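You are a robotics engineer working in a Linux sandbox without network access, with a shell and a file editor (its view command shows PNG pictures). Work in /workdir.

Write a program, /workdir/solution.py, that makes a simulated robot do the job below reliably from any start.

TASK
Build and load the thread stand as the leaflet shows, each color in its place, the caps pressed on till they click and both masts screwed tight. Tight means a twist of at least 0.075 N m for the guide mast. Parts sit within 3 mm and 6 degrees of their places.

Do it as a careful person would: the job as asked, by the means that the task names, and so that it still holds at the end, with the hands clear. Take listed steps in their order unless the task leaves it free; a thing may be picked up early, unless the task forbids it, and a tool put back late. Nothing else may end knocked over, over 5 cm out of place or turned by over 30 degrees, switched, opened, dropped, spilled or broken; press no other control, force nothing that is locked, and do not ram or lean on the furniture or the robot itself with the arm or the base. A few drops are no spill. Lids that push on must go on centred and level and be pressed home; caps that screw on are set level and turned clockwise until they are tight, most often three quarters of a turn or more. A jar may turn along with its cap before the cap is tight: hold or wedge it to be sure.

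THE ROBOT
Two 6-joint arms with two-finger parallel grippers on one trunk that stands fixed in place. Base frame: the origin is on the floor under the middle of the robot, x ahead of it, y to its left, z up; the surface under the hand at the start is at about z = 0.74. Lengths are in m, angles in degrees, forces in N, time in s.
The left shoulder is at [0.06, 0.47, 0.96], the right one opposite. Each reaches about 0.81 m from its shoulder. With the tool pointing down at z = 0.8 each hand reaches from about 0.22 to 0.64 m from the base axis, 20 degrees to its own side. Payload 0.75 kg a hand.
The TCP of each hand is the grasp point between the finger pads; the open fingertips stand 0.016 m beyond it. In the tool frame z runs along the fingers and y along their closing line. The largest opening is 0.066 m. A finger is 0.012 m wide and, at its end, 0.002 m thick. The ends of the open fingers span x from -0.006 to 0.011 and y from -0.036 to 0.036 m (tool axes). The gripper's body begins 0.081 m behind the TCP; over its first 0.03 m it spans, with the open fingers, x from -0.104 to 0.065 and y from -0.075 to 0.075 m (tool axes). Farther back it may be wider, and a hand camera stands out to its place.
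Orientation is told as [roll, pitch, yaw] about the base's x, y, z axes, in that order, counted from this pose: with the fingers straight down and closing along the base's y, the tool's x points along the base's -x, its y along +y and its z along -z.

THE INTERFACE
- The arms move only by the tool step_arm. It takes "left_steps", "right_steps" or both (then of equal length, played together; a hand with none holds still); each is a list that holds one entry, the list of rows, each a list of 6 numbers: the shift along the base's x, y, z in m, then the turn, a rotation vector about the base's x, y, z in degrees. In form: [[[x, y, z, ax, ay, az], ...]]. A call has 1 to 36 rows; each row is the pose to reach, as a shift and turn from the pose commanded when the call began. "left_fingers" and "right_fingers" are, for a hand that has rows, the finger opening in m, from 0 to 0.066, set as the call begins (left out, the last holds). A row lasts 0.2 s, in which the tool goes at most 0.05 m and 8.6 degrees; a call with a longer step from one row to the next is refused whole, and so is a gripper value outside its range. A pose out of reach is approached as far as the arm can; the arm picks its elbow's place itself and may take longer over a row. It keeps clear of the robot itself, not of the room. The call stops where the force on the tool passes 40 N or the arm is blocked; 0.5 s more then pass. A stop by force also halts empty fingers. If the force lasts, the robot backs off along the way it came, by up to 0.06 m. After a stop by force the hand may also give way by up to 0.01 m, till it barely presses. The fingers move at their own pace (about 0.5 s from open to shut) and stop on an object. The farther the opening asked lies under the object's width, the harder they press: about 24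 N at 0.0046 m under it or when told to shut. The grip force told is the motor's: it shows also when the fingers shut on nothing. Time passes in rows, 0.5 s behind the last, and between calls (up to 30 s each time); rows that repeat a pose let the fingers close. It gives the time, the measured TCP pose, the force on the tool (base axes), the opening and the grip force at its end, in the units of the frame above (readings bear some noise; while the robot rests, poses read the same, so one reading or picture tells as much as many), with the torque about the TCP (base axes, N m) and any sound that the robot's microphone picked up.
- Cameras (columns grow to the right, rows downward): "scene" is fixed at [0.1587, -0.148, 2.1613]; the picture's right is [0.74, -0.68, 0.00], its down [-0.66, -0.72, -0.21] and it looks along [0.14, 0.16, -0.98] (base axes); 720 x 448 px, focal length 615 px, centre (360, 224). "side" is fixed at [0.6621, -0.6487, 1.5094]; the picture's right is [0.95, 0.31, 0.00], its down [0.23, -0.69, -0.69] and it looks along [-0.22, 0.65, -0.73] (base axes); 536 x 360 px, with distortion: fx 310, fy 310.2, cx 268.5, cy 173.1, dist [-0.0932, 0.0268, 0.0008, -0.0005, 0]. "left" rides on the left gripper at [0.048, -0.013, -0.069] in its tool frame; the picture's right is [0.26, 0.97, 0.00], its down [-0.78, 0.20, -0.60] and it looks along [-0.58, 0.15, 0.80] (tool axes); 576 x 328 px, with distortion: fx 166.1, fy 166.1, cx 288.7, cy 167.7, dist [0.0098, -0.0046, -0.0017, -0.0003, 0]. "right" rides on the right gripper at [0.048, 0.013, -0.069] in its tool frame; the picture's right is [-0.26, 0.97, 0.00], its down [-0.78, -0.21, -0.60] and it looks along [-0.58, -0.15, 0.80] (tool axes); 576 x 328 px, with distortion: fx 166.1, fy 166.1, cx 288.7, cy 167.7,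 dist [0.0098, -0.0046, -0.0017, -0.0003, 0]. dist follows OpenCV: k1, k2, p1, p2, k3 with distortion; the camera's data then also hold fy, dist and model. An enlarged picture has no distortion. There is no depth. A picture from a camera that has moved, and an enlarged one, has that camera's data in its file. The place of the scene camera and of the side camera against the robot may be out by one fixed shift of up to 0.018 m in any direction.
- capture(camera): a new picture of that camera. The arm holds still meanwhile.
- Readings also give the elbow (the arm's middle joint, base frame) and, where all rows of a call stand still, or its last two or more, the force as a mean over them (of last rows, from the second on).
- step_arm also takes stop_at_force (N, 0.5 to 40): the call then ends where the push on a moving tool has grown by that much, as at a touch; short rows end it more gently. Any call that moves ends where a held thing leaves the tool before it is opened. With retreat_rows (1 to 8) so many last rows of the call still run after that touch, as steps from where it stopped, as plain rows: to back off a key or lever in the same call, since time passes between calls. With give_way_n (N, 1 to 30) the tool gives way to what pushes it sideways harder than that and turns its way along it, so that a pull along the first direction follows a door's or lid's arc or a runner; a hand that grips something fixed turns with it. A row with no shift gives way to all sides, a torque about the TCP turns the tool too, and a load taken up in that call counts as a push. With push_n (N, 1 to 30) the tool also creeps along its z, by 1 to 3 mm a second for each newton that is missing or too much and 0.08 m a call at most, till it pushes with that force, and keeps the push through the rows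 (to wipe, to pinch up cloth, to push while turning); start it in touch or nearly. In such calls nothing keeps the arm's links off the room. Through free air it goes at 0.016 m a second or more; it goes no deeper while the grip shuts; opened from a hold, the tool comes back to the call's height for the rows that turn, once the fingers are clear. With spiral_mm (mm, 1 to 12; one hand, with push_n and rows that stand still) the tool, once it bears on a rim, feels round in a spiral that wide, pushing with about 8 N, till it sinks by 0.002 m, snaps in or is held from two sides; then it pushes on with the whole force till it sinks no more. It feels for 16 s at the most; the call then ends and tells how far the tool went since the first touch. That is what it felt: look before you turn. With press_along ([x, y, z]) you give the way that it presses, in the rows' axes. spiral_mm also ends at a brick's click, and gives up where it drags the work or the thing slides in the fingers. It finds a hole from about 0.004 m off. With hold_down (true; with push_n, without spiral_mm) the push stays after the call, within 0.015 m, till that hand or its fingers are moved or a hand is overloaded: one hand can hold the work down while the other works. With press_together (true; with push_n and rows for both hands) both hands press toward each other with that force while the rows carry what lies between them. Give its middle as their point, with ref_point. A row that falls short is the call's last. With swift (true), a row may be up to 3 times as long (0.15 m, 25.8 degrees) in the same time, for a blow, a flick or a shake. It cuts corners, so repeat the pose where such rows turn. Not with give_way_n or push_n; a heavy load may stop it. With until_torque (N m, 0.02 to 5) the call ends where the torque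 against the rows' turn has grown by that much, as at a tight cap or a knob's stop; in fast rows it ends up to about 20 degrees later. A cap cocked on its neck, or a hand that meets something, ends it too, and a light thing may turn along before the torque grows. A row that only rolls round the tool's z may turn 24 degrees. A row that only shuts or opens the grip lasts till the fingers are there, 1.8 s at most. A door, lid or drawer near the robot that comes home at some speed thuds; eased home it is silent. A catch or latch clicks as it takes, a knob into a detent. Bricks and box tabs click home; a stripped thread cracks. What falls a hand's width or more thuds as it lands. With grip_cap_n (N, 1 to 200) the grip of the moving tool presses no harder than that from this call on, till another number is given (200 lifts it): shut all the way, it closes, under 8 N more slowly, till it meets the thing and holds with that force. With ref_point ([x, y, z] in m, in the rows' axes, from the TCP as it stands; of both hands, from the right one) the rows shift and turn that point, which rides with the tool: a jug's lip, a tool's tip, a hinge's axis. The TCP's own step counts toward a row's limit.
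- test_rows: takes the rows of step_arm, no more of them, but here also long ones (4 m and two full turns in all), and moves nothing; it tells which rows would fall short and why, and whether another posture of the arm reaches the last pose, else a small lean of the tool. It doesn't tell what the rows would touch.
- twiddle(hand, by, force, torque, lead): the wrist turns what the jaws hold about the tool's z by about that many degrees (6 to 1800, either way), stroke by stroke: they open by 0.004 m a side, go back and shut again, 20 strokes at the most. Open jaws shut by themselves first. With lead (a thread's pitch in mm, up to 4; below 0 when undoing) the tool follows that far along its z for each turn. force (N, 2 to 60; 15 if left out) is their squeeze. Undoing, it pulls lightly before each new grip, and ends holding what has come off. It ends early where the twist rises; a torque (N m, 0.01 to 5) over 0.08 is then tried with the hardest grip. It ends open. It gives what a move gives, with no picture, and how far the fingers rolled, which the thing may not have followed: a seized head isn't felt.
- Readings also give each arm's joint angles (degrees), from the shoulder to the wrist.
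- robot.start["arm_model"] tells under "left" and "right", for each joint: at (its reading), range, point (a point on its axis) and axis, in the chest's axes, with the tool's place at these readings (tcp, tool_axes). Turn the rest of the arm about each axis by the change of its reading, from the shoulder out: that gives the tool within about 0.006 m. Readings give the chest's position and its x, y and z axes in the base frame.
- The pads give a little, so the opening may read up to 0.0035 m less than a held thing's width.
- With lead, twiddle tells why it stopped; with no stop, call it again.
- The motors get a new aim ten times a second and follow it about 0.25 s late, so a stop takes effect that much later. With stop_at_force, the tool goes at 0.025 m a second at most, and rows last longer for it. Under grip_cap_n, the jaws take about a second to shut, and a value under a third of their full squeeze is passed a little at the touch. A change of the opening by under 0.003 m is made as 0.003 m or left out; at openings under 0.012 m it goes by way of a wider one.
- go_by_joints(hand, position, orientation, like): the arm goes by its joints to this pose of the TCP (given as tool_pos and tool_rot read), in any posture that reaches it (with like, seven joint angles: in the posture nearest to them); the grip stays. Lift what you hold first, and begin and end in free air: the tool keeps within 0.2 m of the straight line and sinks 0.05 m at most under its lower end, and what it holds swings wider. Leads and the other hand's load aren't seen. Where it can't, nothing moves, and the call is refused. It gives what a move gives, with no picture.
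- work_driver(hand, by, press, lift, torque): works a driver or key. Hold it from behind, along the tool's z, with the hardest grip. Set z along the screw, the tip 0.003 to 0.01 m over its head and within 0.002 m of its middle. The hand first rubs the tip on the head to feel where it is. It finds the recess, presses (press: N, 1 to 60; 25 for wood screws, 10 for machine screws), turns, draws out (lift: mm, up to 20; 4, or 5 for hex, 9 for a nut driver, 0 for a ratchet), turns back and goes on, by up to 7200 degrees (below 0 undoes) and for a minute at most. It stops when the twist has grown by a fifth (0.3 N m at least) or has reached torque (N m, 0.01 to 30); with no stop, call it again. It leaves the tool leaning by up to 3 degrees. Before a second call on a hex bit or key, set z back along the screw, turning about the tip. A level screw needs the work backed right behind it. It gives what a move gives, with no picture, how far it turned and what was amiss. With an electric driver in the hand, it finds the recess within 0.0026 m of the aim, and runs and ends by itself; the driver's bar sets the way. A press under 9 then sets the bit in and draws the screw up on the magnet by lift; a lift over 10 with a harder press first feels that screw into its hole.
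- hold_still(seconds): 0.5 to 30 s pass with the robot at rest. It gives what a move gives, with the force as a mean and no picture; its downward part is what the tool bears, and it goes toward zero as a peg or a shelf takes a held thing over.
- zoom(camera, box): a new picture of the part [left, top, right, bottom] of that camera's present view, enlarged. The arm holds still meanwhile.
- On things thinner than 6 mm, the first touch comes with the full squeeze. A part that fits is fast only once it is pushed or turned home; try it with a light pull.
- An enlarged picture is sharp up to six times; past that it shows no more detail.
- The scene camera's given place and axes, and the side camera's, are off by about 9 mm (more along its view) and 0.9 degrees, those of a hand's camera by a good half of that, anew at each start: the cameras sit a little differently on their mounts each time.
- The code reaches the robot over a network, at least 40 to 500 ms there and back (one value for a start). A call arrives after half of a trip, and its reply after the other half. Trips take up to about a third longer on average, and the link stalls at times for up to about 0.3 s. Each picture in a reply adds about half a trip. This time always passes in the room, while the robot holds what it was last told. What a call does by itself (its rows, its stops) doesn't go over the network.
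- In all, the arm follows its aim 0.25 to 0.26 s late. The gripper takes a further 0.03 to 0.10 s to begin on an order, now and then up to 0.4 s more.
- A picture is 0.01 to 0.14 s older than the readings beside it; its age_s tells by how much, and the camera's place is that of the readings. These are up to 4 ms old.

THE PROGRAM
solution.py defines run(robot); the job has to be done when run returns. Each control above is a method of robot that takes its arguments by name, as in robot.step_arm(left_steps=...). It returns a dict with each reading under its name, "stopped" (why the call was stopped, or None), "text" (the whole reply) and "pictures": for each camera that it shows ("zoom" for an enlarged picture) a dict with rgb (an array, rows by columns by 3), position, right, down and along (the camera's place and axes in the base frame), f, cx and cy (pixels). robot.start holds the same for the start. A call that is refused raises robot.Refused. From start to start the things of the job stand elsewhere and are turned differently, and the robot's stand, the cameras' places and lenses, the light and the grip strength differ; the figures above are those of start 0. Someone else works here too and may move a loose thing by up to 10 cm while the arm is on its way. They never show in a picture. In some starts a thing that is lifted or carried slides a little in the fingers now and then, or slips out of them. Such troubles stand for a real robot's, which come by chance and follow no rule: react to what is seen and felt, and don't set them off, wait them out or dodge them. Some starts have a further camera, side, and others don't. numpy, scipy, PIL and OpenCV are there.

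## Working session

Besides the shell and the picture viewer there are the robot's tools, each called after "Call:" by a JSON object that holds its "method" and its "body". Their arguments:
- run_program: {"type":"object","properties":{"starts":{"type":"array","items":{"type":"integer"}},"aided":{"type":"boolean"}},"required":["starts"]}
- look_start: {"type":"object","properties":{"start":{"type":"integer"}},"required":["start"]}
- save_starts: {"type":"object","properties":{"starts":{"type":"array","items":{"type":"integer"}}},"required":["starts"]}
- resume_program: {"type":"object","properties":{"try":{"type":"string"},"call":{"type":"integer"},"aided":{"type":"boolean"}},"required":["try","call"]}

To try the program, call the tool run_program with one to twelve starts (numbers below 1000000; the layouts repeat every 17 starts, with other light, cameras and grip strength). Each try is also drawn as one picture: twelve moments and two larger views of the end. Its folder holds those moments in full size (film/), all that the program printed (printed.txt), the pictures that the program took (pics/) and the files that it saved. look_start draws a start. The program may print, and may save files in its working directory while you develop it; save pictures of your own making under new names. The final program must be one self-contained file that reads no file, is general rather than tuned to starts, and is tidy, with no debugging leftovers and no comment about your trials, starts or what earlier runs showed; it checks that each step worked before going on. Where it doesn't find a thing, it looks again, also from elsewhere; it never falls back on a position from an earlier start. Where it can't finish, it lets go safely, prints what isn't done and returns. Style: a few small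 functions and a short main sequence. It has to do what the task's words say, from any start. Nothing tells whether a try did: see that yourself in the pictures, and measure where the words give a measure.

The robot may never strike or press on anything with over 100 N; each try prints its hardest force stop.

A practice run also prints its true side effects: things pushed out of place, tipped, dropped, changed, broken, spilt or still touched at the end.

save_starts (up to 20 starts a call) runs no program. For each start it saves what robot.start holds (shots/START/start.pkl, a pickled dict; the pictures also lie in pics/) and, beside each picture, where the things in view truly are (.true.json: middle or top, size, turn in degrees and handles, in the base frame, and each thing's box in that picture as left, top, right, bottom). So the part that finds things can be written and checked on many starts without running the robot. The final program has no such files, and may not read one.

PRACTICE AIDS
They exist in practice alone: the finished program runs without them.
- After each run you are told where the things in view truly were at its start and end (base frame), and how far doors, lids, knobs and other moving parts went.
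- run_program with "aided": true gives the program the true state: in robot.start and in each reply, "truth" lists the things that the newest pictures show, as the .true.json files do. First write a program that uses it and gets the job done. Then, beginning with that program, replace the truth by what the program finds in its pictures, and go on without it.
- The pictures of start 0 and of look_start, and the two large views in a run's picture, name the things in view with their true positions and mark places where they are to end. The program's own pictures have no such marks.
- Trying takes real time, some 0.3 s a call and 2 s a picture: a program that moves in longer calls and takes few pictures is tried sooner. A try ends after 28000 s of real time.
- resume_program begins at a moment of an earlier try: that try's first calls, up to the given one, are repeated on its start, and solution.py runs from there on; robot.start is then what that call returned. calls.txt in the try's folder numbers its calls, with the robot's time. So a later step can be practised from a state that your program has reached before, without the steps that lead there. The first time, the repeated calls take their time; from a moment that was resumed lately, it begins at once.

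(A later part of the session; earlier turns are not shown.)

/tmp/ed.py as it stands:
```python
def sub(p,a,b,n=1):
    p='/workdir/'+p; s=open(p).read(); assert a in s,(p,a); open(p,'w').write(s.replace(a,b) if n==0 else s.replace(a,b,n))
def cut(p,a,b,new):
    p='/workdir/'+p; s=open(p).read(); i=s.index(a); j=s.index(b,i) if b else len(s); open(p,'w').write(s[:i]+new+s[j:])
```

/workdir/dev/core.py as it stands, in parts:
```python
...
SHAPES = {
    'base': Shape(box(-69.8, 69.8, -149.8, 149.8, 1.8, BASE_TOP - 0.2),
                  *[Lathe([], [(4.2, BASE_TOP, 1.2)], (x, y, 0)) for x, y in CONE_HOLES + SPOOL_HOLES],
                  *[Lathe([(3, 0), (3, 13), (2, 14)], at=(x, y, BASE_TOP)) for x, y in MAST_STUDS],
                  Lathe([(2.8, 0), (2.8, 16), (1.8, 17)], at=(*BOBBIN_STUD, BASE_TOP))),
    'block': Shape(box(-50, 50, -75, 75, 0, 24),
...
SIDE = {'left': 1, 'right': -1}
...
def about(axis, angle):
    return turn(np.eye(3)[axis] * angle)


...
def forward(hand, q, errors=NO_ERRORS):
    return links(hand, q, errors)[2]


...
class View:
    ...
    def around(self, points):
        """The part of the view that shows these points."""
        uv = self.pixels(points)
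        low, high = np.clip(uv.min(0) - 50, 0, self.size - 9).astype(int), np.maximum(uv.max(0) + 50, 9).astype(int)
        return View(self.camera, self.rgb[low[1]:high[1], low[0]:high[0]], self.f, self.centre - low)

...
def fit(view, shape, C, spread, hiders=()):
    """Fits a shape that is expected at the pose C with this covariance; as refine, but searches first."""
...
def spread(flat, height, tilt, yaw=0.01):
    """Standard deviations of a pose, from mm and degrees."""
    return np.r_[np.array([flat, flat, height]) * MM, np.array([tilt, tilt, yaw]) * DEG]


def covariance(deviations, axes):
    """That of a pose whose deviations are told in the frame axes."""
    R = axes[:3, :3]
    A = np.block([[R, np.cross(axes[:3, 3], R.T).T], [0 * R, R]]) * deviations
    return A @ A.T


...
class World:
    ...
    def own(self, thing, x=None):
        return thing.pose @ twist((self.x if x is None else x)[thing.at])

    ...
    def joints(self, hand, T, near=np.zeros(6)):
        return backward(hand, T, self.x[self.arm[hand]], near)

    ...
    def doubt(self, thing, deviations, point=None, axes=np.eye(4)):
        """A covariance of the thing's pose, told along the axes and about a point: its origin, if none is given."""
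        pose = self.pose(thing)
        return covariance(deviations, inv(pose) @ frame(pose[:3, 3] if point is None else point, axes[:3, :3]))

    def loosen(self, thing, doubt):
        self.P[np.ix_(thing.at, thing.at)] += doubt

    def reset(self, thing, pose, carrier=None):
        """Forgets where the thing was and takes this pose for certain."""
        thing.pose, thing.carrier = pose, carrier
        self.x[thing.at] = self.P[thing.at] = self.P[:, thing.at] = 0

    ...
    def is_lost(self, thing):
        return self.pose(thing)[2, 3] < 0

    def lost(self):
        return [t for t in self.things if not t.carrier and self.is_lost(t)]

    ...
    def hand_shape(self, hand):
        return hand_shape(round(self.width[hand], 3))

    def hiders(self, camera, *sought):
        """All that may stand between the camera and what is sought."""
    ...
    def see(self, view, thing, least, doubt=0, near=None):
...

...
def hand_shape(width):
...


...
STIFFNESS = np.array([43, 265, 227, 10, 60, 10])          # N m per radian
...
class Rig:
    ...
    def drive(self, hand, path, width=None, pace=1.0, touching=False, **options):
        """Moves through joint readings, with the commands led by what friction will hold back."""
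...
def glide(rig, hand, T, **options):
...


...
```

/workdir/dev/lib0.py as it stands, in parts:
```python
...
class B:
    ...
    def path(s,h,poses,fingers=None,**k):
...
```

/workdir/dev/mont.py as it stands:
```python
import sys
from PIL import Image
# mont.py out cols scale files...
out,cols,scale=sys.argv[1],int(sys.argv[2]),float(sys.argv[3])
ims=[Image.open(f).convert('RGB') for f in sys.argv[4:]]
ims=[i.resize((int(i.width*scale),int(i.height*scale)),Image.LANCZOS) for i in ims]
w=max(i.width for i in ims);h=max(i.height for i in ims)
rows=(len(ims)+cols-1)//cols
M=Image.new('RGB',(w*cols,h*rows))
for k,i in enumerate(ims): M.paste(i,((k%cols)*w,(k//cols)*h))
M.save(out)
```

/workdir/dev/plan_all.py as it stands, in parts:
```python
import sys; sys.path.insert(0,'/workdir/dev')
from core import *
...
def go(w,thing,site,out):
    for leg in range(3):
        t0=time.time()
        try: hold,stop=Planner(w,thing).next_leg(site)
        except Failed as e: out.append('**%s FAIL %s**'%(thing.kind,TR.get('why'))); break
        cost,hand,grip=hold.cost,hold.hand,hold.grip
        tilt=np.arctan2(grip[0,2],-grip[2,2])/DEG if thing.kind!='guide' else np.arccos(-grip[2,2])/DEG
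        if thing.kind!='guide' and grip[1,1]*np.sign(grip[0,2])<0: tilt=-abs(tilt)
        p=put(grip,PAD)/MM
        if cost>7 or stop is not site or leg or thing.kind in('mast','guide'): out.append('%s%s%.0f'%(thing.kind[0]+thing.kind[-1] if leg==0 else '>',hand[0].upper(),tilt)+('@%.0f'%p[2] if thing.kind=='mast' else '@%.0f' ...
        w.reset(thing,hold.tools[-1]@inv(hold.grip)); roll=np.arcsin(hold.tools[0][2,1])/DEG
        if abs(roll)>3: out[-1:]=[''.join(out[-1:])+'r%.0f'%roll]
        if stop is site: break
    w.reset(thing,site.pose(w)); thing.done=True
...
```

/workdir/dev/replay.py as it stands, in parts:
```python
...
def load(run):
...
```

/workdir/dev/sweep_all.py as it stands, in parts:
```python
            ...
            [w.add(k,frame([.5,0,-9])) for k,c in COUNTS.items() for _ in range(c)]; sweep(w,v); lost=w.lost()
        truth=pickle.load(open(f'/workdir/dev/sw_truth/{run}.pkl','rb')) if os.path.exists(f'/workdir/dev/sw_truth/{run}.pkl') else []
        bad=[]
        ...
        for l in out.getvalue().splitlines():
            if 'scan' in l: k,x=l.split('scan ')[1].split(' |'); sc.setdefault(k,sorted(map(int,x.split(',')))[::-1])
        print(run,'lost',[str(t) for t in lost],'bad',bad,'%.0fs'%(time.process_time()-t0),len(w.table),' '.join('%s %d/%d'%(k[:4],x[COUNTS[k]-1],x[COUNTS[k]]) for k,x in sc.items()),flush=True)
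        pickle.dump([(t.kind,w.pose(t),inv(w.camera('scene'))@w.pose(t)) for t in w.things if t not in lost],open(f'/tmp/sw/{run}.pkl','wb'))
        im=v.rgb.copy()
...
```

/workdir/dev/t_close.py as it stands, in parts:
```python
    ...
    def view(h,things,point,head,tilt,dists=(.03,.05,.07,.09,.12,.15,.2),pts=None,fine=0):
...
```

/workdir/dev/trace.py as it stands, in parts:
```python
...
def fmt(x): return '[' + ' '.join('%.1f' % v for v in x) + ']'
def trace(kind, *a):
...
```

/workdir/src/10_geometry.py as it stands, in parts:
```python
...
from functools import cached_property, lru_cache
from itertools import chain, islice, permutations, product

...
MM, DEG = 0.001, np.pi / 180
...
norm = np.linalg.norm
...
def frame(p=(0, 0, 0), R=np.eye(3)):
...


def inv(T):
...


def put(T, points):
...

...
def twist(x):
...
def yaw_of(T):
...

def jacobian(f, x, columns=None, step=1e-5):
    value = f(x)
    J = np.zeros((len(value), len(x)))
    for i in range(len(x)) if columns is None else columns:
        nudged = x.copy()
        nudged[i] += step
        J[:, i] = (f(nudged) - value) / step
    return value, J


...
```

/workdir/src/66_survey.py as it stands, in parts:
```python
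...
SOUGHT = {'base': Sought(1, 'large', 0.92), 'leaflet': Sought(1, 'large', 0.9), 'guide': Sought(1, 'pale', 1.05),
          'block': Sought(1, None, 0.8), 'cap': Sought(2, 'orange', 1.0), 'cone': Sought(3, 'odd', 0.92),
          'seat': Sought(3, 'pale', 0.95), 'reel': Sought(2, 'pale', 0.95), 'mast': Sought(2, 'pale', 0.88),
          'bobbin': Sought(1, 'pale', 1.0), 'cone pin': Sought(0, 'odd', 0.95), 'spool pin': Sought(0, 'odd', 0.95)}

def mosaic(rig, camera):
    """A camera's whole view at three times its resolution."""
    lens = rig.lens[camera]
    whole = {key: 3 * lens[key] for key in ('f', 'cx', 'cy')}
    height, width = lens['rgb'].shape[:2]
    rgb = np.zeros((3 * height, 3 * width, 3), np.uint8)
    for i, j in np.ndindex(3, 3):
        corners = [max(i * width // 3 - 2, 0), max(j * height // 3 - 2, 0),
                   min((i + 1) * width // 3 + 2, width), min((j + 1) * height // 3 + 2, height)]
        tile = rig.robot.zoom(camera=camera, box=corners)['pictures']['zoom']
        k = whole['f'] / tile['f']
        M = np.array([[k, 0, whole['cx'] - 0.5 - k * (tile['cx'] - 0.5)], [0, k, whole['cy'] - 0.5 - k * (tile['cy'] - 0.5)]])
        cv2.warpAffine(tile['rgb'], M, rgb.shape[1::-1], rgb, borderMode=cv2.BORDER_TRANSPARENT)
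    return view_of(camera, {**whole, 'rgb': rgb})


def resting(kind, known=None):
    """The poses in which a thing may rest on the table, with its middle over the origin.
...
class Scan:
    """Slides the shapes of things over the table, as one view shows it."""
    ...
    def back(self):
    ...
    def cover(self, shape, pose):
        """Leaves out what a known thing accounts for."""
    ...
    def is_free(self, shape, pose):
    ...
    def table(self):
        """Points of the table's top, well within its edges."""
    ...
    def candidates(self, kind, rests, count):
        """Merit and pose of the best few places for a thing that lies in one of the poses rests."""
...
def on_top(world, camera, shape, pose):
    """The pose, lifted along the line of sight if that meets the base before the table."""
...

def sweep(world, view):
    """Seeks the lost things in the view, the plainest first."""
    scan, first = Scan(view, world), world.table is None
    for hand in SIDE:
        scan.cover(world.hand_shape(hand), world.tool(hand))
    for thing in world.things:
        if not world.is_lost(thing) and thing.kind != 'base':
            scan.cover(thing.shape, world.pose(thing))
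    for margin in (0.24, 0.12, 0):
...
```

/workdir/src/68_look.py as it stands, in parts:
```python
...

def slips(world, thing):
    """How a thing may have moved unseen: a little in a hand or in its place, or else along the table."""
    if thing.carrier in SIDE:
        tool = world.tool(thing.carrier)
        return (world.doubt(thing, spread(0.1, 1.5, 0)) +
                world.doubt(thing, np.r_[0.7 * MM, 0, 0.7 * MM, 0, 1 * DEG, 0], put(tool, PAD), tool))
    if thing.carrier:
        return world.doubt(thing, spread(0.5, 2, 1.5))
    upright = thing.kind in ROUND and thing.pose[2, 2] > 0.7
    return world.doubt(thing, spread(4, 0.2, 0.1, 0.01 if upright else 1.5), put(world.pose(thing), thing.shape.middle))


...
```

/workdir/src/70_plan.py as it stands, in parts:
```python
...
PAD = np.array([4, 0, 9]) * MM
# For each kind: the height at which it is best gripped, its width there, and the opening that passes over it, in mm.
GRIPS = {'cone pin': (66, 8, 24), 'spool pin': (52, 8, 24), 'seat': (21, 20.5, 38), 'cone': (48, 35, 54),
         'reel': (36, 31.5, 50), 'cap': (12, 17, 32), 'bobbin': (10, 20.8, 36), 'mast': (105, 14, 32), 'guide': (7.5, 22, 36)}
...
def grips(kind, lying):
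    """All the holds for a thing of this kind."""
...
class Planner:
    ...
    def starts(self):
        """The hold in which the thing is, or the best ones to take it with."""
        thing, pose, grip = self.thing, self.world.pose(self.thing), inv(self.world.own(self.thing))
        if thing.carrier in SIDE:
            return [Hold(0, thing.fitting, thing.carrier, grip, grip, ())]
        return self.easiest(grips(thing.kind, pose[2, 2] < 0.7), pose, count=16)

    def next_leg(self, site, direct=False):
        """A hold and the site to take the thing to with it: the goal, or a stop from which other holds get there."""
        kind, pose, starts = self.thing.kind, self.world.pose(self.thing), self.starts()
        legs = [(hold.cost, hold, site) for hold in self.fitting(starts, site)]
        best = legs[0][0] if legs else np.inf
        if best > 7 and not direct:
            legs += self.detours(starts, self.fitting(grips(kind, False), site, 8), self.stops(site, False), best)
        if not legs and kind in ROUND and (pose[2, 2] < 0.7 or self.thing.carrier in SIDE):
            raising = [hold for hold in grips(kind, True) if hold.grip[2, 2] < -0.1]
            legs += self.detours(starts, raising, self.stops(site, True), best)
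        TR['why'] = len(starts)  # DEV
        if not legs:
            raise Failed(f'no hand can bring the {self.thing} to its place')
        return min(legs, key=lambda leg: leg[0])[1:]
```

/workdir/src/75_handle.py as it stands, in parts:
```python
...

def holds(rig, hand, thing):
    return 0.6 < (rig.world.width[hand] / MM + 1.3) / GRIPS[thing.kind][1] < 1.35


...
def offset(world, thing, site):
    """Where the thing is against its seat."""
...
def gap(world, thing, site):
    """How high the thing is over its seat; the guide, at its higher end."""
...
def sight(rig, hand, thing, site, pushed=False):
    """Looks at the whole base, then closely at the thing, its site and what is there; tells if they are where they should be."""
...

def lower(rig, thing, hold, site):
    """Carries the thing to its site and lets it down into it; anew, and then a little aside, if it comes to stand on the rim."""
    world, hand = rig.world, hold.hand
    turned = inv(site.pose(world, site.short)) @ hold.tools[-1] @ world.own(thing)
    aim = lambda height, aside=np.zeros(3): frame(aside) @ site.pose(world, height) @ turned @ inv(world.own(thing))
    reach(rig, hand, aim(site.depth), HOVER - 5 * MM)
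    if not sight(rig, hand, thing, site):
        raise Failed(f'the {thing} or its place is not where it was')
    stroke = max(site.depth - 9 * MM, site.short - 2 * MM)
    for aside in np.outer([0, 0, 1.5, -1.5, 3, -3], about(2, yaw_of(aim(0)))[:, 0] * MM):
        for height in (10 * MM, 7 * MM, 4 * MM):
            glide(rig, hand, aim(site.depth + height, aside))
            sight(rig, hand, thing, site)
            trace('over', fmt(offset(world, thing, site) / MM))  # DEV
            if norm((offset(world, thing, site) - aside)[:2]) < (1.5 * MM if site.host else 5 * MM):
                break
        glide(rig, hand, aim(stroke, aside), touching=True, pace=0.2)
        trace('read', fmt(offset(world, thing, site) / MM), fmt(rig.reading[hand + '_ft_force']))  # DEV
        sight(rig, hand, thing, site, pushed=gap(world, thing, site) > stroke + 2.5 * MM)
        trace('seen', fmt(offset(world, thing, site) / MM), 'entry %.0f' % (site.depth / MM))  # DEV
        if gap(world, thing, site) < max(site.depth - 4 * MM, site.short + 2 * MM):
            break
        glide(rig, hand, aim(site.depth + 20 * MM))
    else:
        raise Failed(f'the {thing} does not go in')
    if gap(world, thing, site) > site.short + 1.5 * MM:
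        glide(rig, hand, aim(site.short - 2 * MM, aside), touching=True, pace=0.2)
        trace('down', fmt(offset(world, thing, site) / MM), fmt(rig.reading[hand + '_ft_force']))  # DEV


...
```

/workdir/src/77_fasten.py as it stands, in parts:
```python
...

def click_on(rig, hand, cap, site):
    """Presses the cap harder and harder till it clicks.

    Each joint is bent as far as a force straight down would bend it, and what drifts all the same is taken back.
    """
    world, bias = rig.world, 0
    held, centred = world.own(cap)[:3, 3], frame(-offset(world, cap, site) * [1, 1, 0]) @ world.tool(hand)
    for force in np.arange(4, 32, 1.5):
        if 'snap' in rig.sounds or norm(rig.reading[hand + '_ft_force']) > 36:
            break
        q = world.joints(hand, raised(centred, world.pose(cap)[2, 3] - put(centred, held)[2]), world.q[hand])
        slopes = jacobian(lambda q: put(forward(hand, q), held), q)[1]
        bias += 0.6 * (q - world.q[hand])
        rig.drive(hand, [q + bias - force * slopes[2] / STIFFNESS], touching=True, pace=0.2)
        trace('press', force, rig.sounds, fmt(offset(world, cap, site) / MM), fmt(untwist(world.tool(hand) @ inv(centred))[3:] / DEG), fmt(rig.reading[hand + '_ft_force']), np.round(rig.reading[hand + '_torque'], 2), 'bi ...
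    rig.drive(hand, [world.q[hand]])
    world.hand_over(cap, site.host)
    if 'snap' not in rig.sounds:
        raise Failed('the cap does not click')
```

View /tmp/m.jpg

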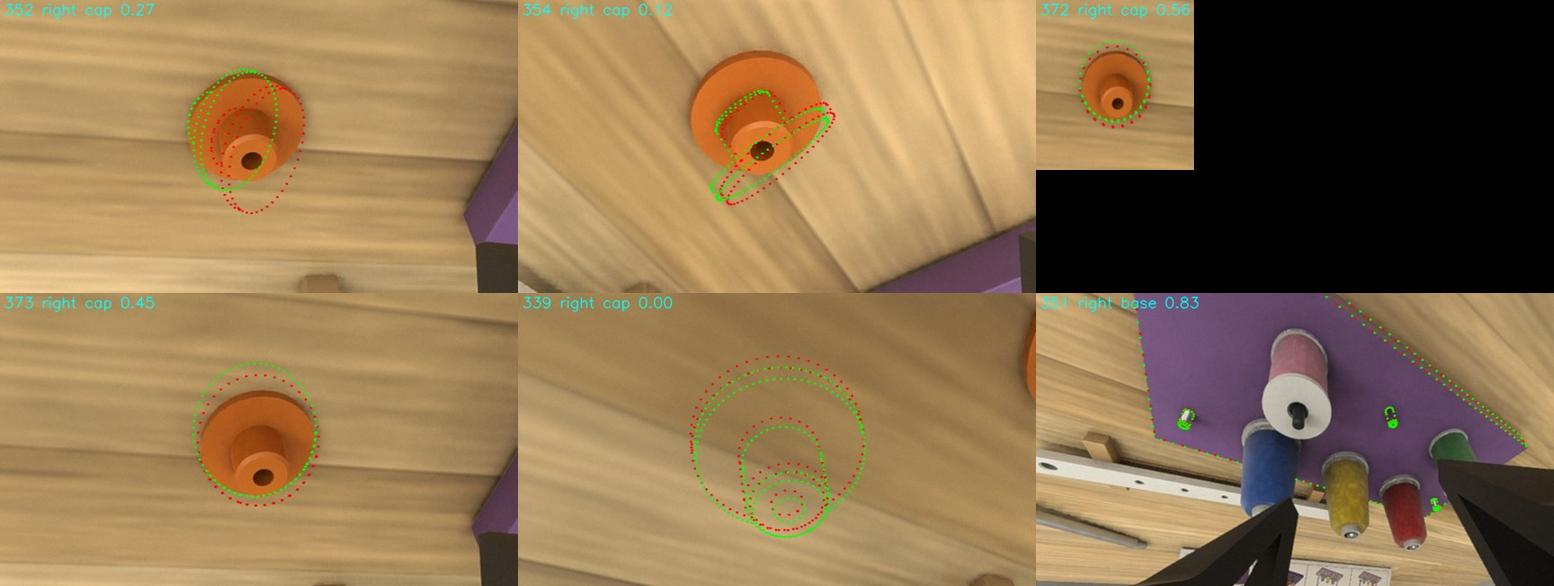

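```bash
cd /workdir; cat > /tmp/e6.py <<'EOF'
exec(open('/tmp/ed.py').read())
# sweep: standing and lying poses compete by their fitted outlines
cut('src/66_survey.py','def sweep(',None,'''def findings(world, scan, view, kind, rests, count):
    """The best few places for a thing of this kind, each in the pose that fits best there, the surest first."""
    shape, found = SHAPES[kind], []
    for standing in (True, False):
        for merit, pose in scan.candidates(kind, [rest for rest in rests if is_standing(rest) == standing], count):
            pose = on_top(world, view.camera, shape, pose)
            near = covariance(spread(3, 20 if kind == 'base' else 3, 1, 1.5), inv(pose) @ frame(put(pose, shape.middle)))
            part = view.around(put(scan.back() @ pose, shape.points))
            best = fit(part, shape, scan.back() @ pose, near, world.hiders(view.camera))
            middle = put(pose @ twist(best.x), shape.middle)
            pose = frame((middle - put(pose, shape.middle)) * [1, 1, 0]) @ pose
            found.append(Finding(merit + best.share / 2, best.merit, middle[:2], pose, near, part))
    found = [f for f in found if not any(norm(f.middle - g.middle) < 15 * MM and g.merit > f.merit for g in found)]
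    trace('scan', kind, '|' + ','.join('%.0f%s' % (100 * f.score, '' if is_standing(f.pose) or kind == 'mast' else 'L') for f in found))  # DEV
    return sorted(found, key=lambda f: -f.score)


def sweep(world, view):
    """Seeks the lost things in the view, the plainest first."""
    scan, first = Scan(view, world), world.table is None
    for hand in SIDE:
        scan.cover(world.hand_shape(hand), world.tool(hand))
    for thing in world.things:
        if not world.is_lost(thing) and thing.kind != 'base':
            scan.cover(thing.shape, world.pose(thing))
    for margin in (0.24, 0.12, 0):
        for kind in dict.fromkeys(t.kind for t in world.lost()):
            seekers = [t for t in world.lost() if t.kind == kind]
            for f in findings(world, scan, view, kind, resting(kind, None if first else seekers[0].pose), 2 * len(seekers) + 3):
                if seekers and f.score > SOUGHT[kind].least + margin and scan.is_free(SHAPES[kind], f.pose):
                    thing = min(seekers, key=lambda t: norm(t.pose[:2, 3] - f.middle))
                    seekers.remove(thing)
                    level = kind not in ('mast', 'guide') if first else kind in ('base', 'block', 'leaflet')
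                    world.reset(thing, f.pose)
                    world.loosen(thing, world.doubt(thing, spread(100, 0.2, 0.1, 20) if level else spread(100, 5, 2, 20)))
                    world.see(f.view, thing, 0, near=f.near)
                    scan.cover(thing.shape, world.pose(thing))
    if first:
        world.table = put(scan.back(), scan.table())
''')
sub('src/66_survey.py',"""

def mosaic(""","""# A place that a search turns up: its score, the merit of the outline there, and what is needed to fit it once more.
Finding = namedtuple('Finding', 'score merit middle pose near view')


def mosaic(""")
sub('src/10_geometry.py',"""def jacobian(""","""def is_standing(T):
    return T[2, 2] > 0.7


def jacobian(""")
sub('src/68_look.py',"thing.pose[2, 2] > 0.7","is_standing(thing.pose)")
sub('src/70_plan.py',"grips(thing.kind, pose[2, 2] < 0.7)","grips(thing.kind, not is_standing(pose))")
sub('src/70_plan.py',"(pose[2, 2] < 0.7 or self","(not is_standing(pose) or self")
sub('dev/sweep_all.py',"sorted(map(int,x.split(',')))[::-1]","(sorted(map(int,x.split(',')))[::-1]+[0]*4)")
# pressing
sub('src/75_handle.py',"def lower(",'''def press(rig, hand, thing, centred, pushes, done):
    """Presses the held thing straight down, push after push, till done(); each is a force and a shift from the tool pose centred.

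    Each joint is bent as far as that force would bend it, and what drifts all the same is taken back.
    """
    world, bias, held = rig.world, 0, rig.world.own(thing)[:3, 3]
    for force, *shift in takewhile(lambda _: not done(), pushes):
        q = world.joints(hand, frame([*shift, world.pose(thing)[2, 3] - put(centred, held)[2]]) @ centred, world.q[hand])
        slopes = jacobian(lambda q: put(forward(hand, q), held), q)[1]
        bias += 0.6 * (q - world.q[hand])
        rig.drive(hand, [q + bias - force * slopes[2] / STIFFNESS], touching=True, pace=0.2)
        trace('press', '%.1f' % force, rig.sounds, fmt((world.pose(thing)[:3, 3] - put(centred, held)) / MM), fmt(rig.reading[hand + '_ft_force']))  # DEV


def lower(''')
sub('src/10_geometry.py',"permutations, product","permutations, product, takewhile")
cut('src/75_handle.py',"    stroke = max(","        for height in (10","""    inside = lambda: gap(world, thing, site) < max(site.depth - 4 * MM, site.short + 2 * MM)
    for aside in np.outer([0, 0, 1.5, -1.5, 3, -3], about(2, yaw_of(aim(0)))[:, 0] * MM):
""")
cut('src/75_handle.py',"        glide(rig, hand, aim(stroke","        glide(rig, hand, aim(site.depth + 20","""        glide(rig, hand, aim(max(site.depth - 8 * MM, site.short - 2 * MM), aside), touching=True, pace=0.2)
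        trace('read', fmt(offset(world, thing, site) / MM), fmt(rig.reading[hand + '_ft_force']))  # DEV
        stuck = bool(site.host) and not inside()
        if stuck:
            press(rig, hand, thing, aim(site.depth, aside), WIGGLE, inside)
            world.loosen(thing, swung(world, thing, 3 * DEG))
        sight(rig, hand, thing, site, pushed=stuck)
        trace('seen', fmt(offset(world, thing, site) / MM), 'entry %.0f' % (site.depth / MM))  # DEV
        if inside():
            break
""")
sub('src/75_handle.py',"def holds(","""WIGGLE = [(2 + 0.3 * n, 0.2 * MM * n * np.cos(1.4 * n), 0.2 * MM * n * np.sin(1.4 * n)) for n in range(10)]


def holds(""")
cut('src/77_fasten.py','def click_on(','    rig.drive(hand, [world.q[hand]])','''def click_on(rig, hand, cap, site):
    """Presses the cap harder and harder till it clicks."""
    world = rig.world
    press(rig, hand, cap, frame(-offset(world, cap, site) * [1, 1, 0]) @ world.tool(hand), product(np.arange(4, 32, 1.5), [0], [0]),
          lambda: 'snap' in rig.sounds or norm(rig.reading[hand + '_ft_force']) > 36)
''')
sub('src/68_look.py',"def slips(",'''def swung(world, thing, angle, shift=0.0):
    """The doubt whether a held thing has swung or shifted between the pads."""
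    tool = world.tool(thing.carrier)
    return world.doubt(thing, np.array([shift, 0, shift, 0, angle, 0]), put(tool, PAD), tool)


def slips(''')
sub('src/68_look.py',"""        tool = world.tool(thing.carrier)
        return (world.doubt(thing, spread(0.1, 1.5, 0)) +
                world.doubt(thing, np.r_[0.7 * MM, 0, 0.7 * MM, 0, 1 * DEG, 0], put(tool, PAD), tool))
""","""        return world.doubt(thing, spread(0.1, 1.5, 0)) + swung(world, thing, 1 * DEG, 0.7 * MM)
""")
sub('src/70_plan.py',"'cone pin': (66, 8, 24), 'spool pin': (52, 8, 24)","'cone pin': (54, 8, 24), 'spool pin': (48, 8, 24)")
EOF
python /tmp/e6.py; python dev/build.py; sed -i 's/if cost>7 or/if cost>7 or ("pin" in thing.kind and cost>2.5) or/' dev/plan_all.py; (python dev/plan_all.py 0 1 2 3 4 5 6 7 8 > /tmp/p1.txt 2>&1 &  python dev/plan_all.py 9 10 11 12 13 14 15 16 > /tmp/p2.txt 2>&1; wait); cat /tmp/p1.txt /tmp/p2.txt | sed 's/ mt.*//'; ls dev/sw_truth | wc -l
```

```text
1921 lines
0 9s cnR43:2>L25:0
1 12s ceL65:1>R15:1 ceR65:11
2 11s cnR57:4
3 13s stL8:0>R25:1 ceL15:0>R25:1
4 13s snR43:5 bnR35:2>R25:3
5 14s stL43:1>R15:1 ceL65:1>R15:1 ceL43:1>R15:1 rlL43:1>R15:1
6 10s ceL65:0>R15:1 ceL57:11
7 10s cnR57:4
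8 13s ceL43:2>R15:1 rlL65:1>R15:1
9 11s ceL35:1>R15:1
10 10s ceL65:0>R15:1
11 9s
12 9s cnR50:3
13 11s ceL0:0>R35:1
14 14s stL35:1>R15:1 ceL43:2>R15:1 ceL50:1>R15:1 rlL65:1>R15:1
15 12s stL8:0>R25:1
16 20s stL57:1>R25:1 ceL65:0>R25:1 ceL35:1>R25:1
29
```

```bash
cd /workdir; ls dev/sw_truth | sed 's/.pkl//' > /tmp/all.txt; ls -d runs/038_* runs/037_* | cut -d/ -f2 >> /tmp/all.txt; sort -u /tmp/all.txt -o /tmp/all.txt; wc -l /tmp/all.txt; (timeout 560 xargs -a /tmp/all.txt -n 6 -P2 python dev/sweep_all.py > /tmp/sw.txt 2>&1); sort /tmp/sw.txt | cut -c1-200 | awk '{ if ($3!="[]" || $5!="[]") print; else n++ } END {print n, "fine"}'; sort /tmp/sw.txt | tail -4 | cut -c1-200
```

```text
53 /tmp/all.txt
012_start30 lost [] bad ['cone'] 16s 397 base 126/81 leaf 116/101 guid 133/103 bloc 99/71 cap 124/96 cone 130/106 seat 136/99 reel 129/69 mast 114/76 bobb 137/76
029_start41 lost [] bad ['mast'] 17s 535 base 122/84 leaf 129/104 guid 132/103 bloc 107/76 cap 134/104 cone 127/98 seat 134/99 reel 123/73 mast 98/78 bobb 141/96
033_start45 lost [] bad ['cone'] 14s 438 base 130/83 leaf 122/104 guid 142/111 bloc 125/84 cap 134/104 cone 122/97 seat 133/96 reel 116/75 mast 118/94 bobb 144/88
033_start48 lost [] bad ['mast'] 25s 383 base 113/82 leaf 146/107 guid 133/110 bloc 103/91 cap 130/98 cone 124/98 seat 136/91 reel 130/81 mast 100/93 bobb 142/99
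038_start87 lost ['leaflet'] bad [] 27s 393 base 126/82 leaf 84/83 guid 138/107 bloc 115/71 cap 127/97 cone 119/92 seat 130/91 reel 124/73 mast 99/71 bobb 140/96
48 fine
038_start86 lost [] bad [] 21s 504 base 130/72 leaf 124/105 guid 136/101 bloc 101/71 cap 132/90 cone 118/97 seat 132/89 reel 141/74 mast 106/84 bobb 142/86
038_start87 lost ['leaflet'] bad [] 27s 393 base 126/82 leaf 84/83 guid 138/107 bloc 115/71 cap 127/97 cone 119/92 seat 130/91 reel 124/73 mast 99/71 bobb 140/96
038_start88 lost [] bad [] 16s 470 base 121/81 leaf 125/103 guid 135/97 bloc 107/79 cap 123/99 cone 111/105 seat 134/94 reel 134/102 mast 118/91 bobb 140/120
038_start89 lost [] bad [] 17s 407 base 129/78 leaf 128/109 guid 139/106 bloc 113/67 cap 131/87 cone 123/94 seat 129/91 reel 134/58 mast 116/89 bobb 135/72
```

```bash
cd /workdir; mkdir -p /tmp/old/dev; cat > /tmp/cmp.py <<'EOF'
import sys,pickle; sys.path.insert(0,'/workdir/dev')
from core import *
for run,kind in (('012_start30','cone'),('029_start41','mast'),('033_start45','cone'),('033_start48','mast')):
    tr=pickle.load(open(f'/workdir/dev/sw_truth/{run}.pkl','rb')); new=pickle.load(open(f'/tmp/sw/{run}.pkl','rb'))
    print(run)
    for L in (tr,new): print('  ',[(fmt(put(p,SHAPES[k].middle)/MM),np.round(p[:3,2],2).tolist()) for k,p,c in L if k==kind])
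EOF
python /tmp/cmp.py; grep -c "scan leaflet" runs/038_start87/trace.txt; grep "scan leaflet" runs/038_start87/trace.txt | head -3;  python dev/mont.py /tmp/m.jpg 2 1.0 /tmp/sw/012_start30.jpg /tmp/sw/033_start45.jpg /tmp/sw/029_start41.jpg /tmp/sw/033_start48.jpg
```

```text
012_start30
   [('[346.2 271.5 775.0]', [0.0, -0.0, 1.0]), ('[355.6 -14.2 775.0]', [-0.0, 0.0, 1.0]), ('[524.6 368.6 775.0]', [0.0, -0.0, 1.0])]
   [('[525.9 367.6 775.0]', [0.0, -0.0, 1.0]), ('[356.9 -15.1 775.0]', [0.0, 0.0, 1.0]), ('[343.0 273.2 775.0]', [-0.0, -0.0, 1.0])]
029_start41
   [('[334.9 -386.8 751.2]', [-0.38, -0.92, -0.06]), ('[566.8 -355.6 751.1]', [-0.99, -0.13, -0.06])]
   [('[566.9 -356.3 749.8]', [-0.99, -0.14, -0.07]), ('[329.0 -383.9 750.6]', [-0.42, -0.9, -0.08])]
033_start45
   [('[421.1 204.9 775.0]', [0.0, 0.0, 1.0]), ('[399.7 363.2 775.0]', [0.0, -0.0, 1.0]), ('[492.9 296.1 775.0]', [0.0, -0.0, 1.0])]
   [('[408.9 356.3 775.0]', [-0.0, -0.0, 1.0]), ('[502.3 289.4 775.0]', [-0.0, -0.0, 1.0]), ('[438.2 180.4 775.0]', [0.0, -0.0, 1.0])]
033_start48
   [('[391.4 -445.3 751.2]', [0.99, -0.15, -0.06]), ('[551.3 -599.2 751.1]', [1.0, -0.06, -0.06])]
   [('[552.5 -600.2 748.2]', [1.0, -0.06, -0.06]), ('[396.1 -445.4 751.4]', [-0.99, 0.13, -0.06])]
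3
#11 scan leaflet |96,83,83,73,72
#11 scan leaflet |83,91,83,74,73
#11 scan leaflet |83,91,83,74,73
```

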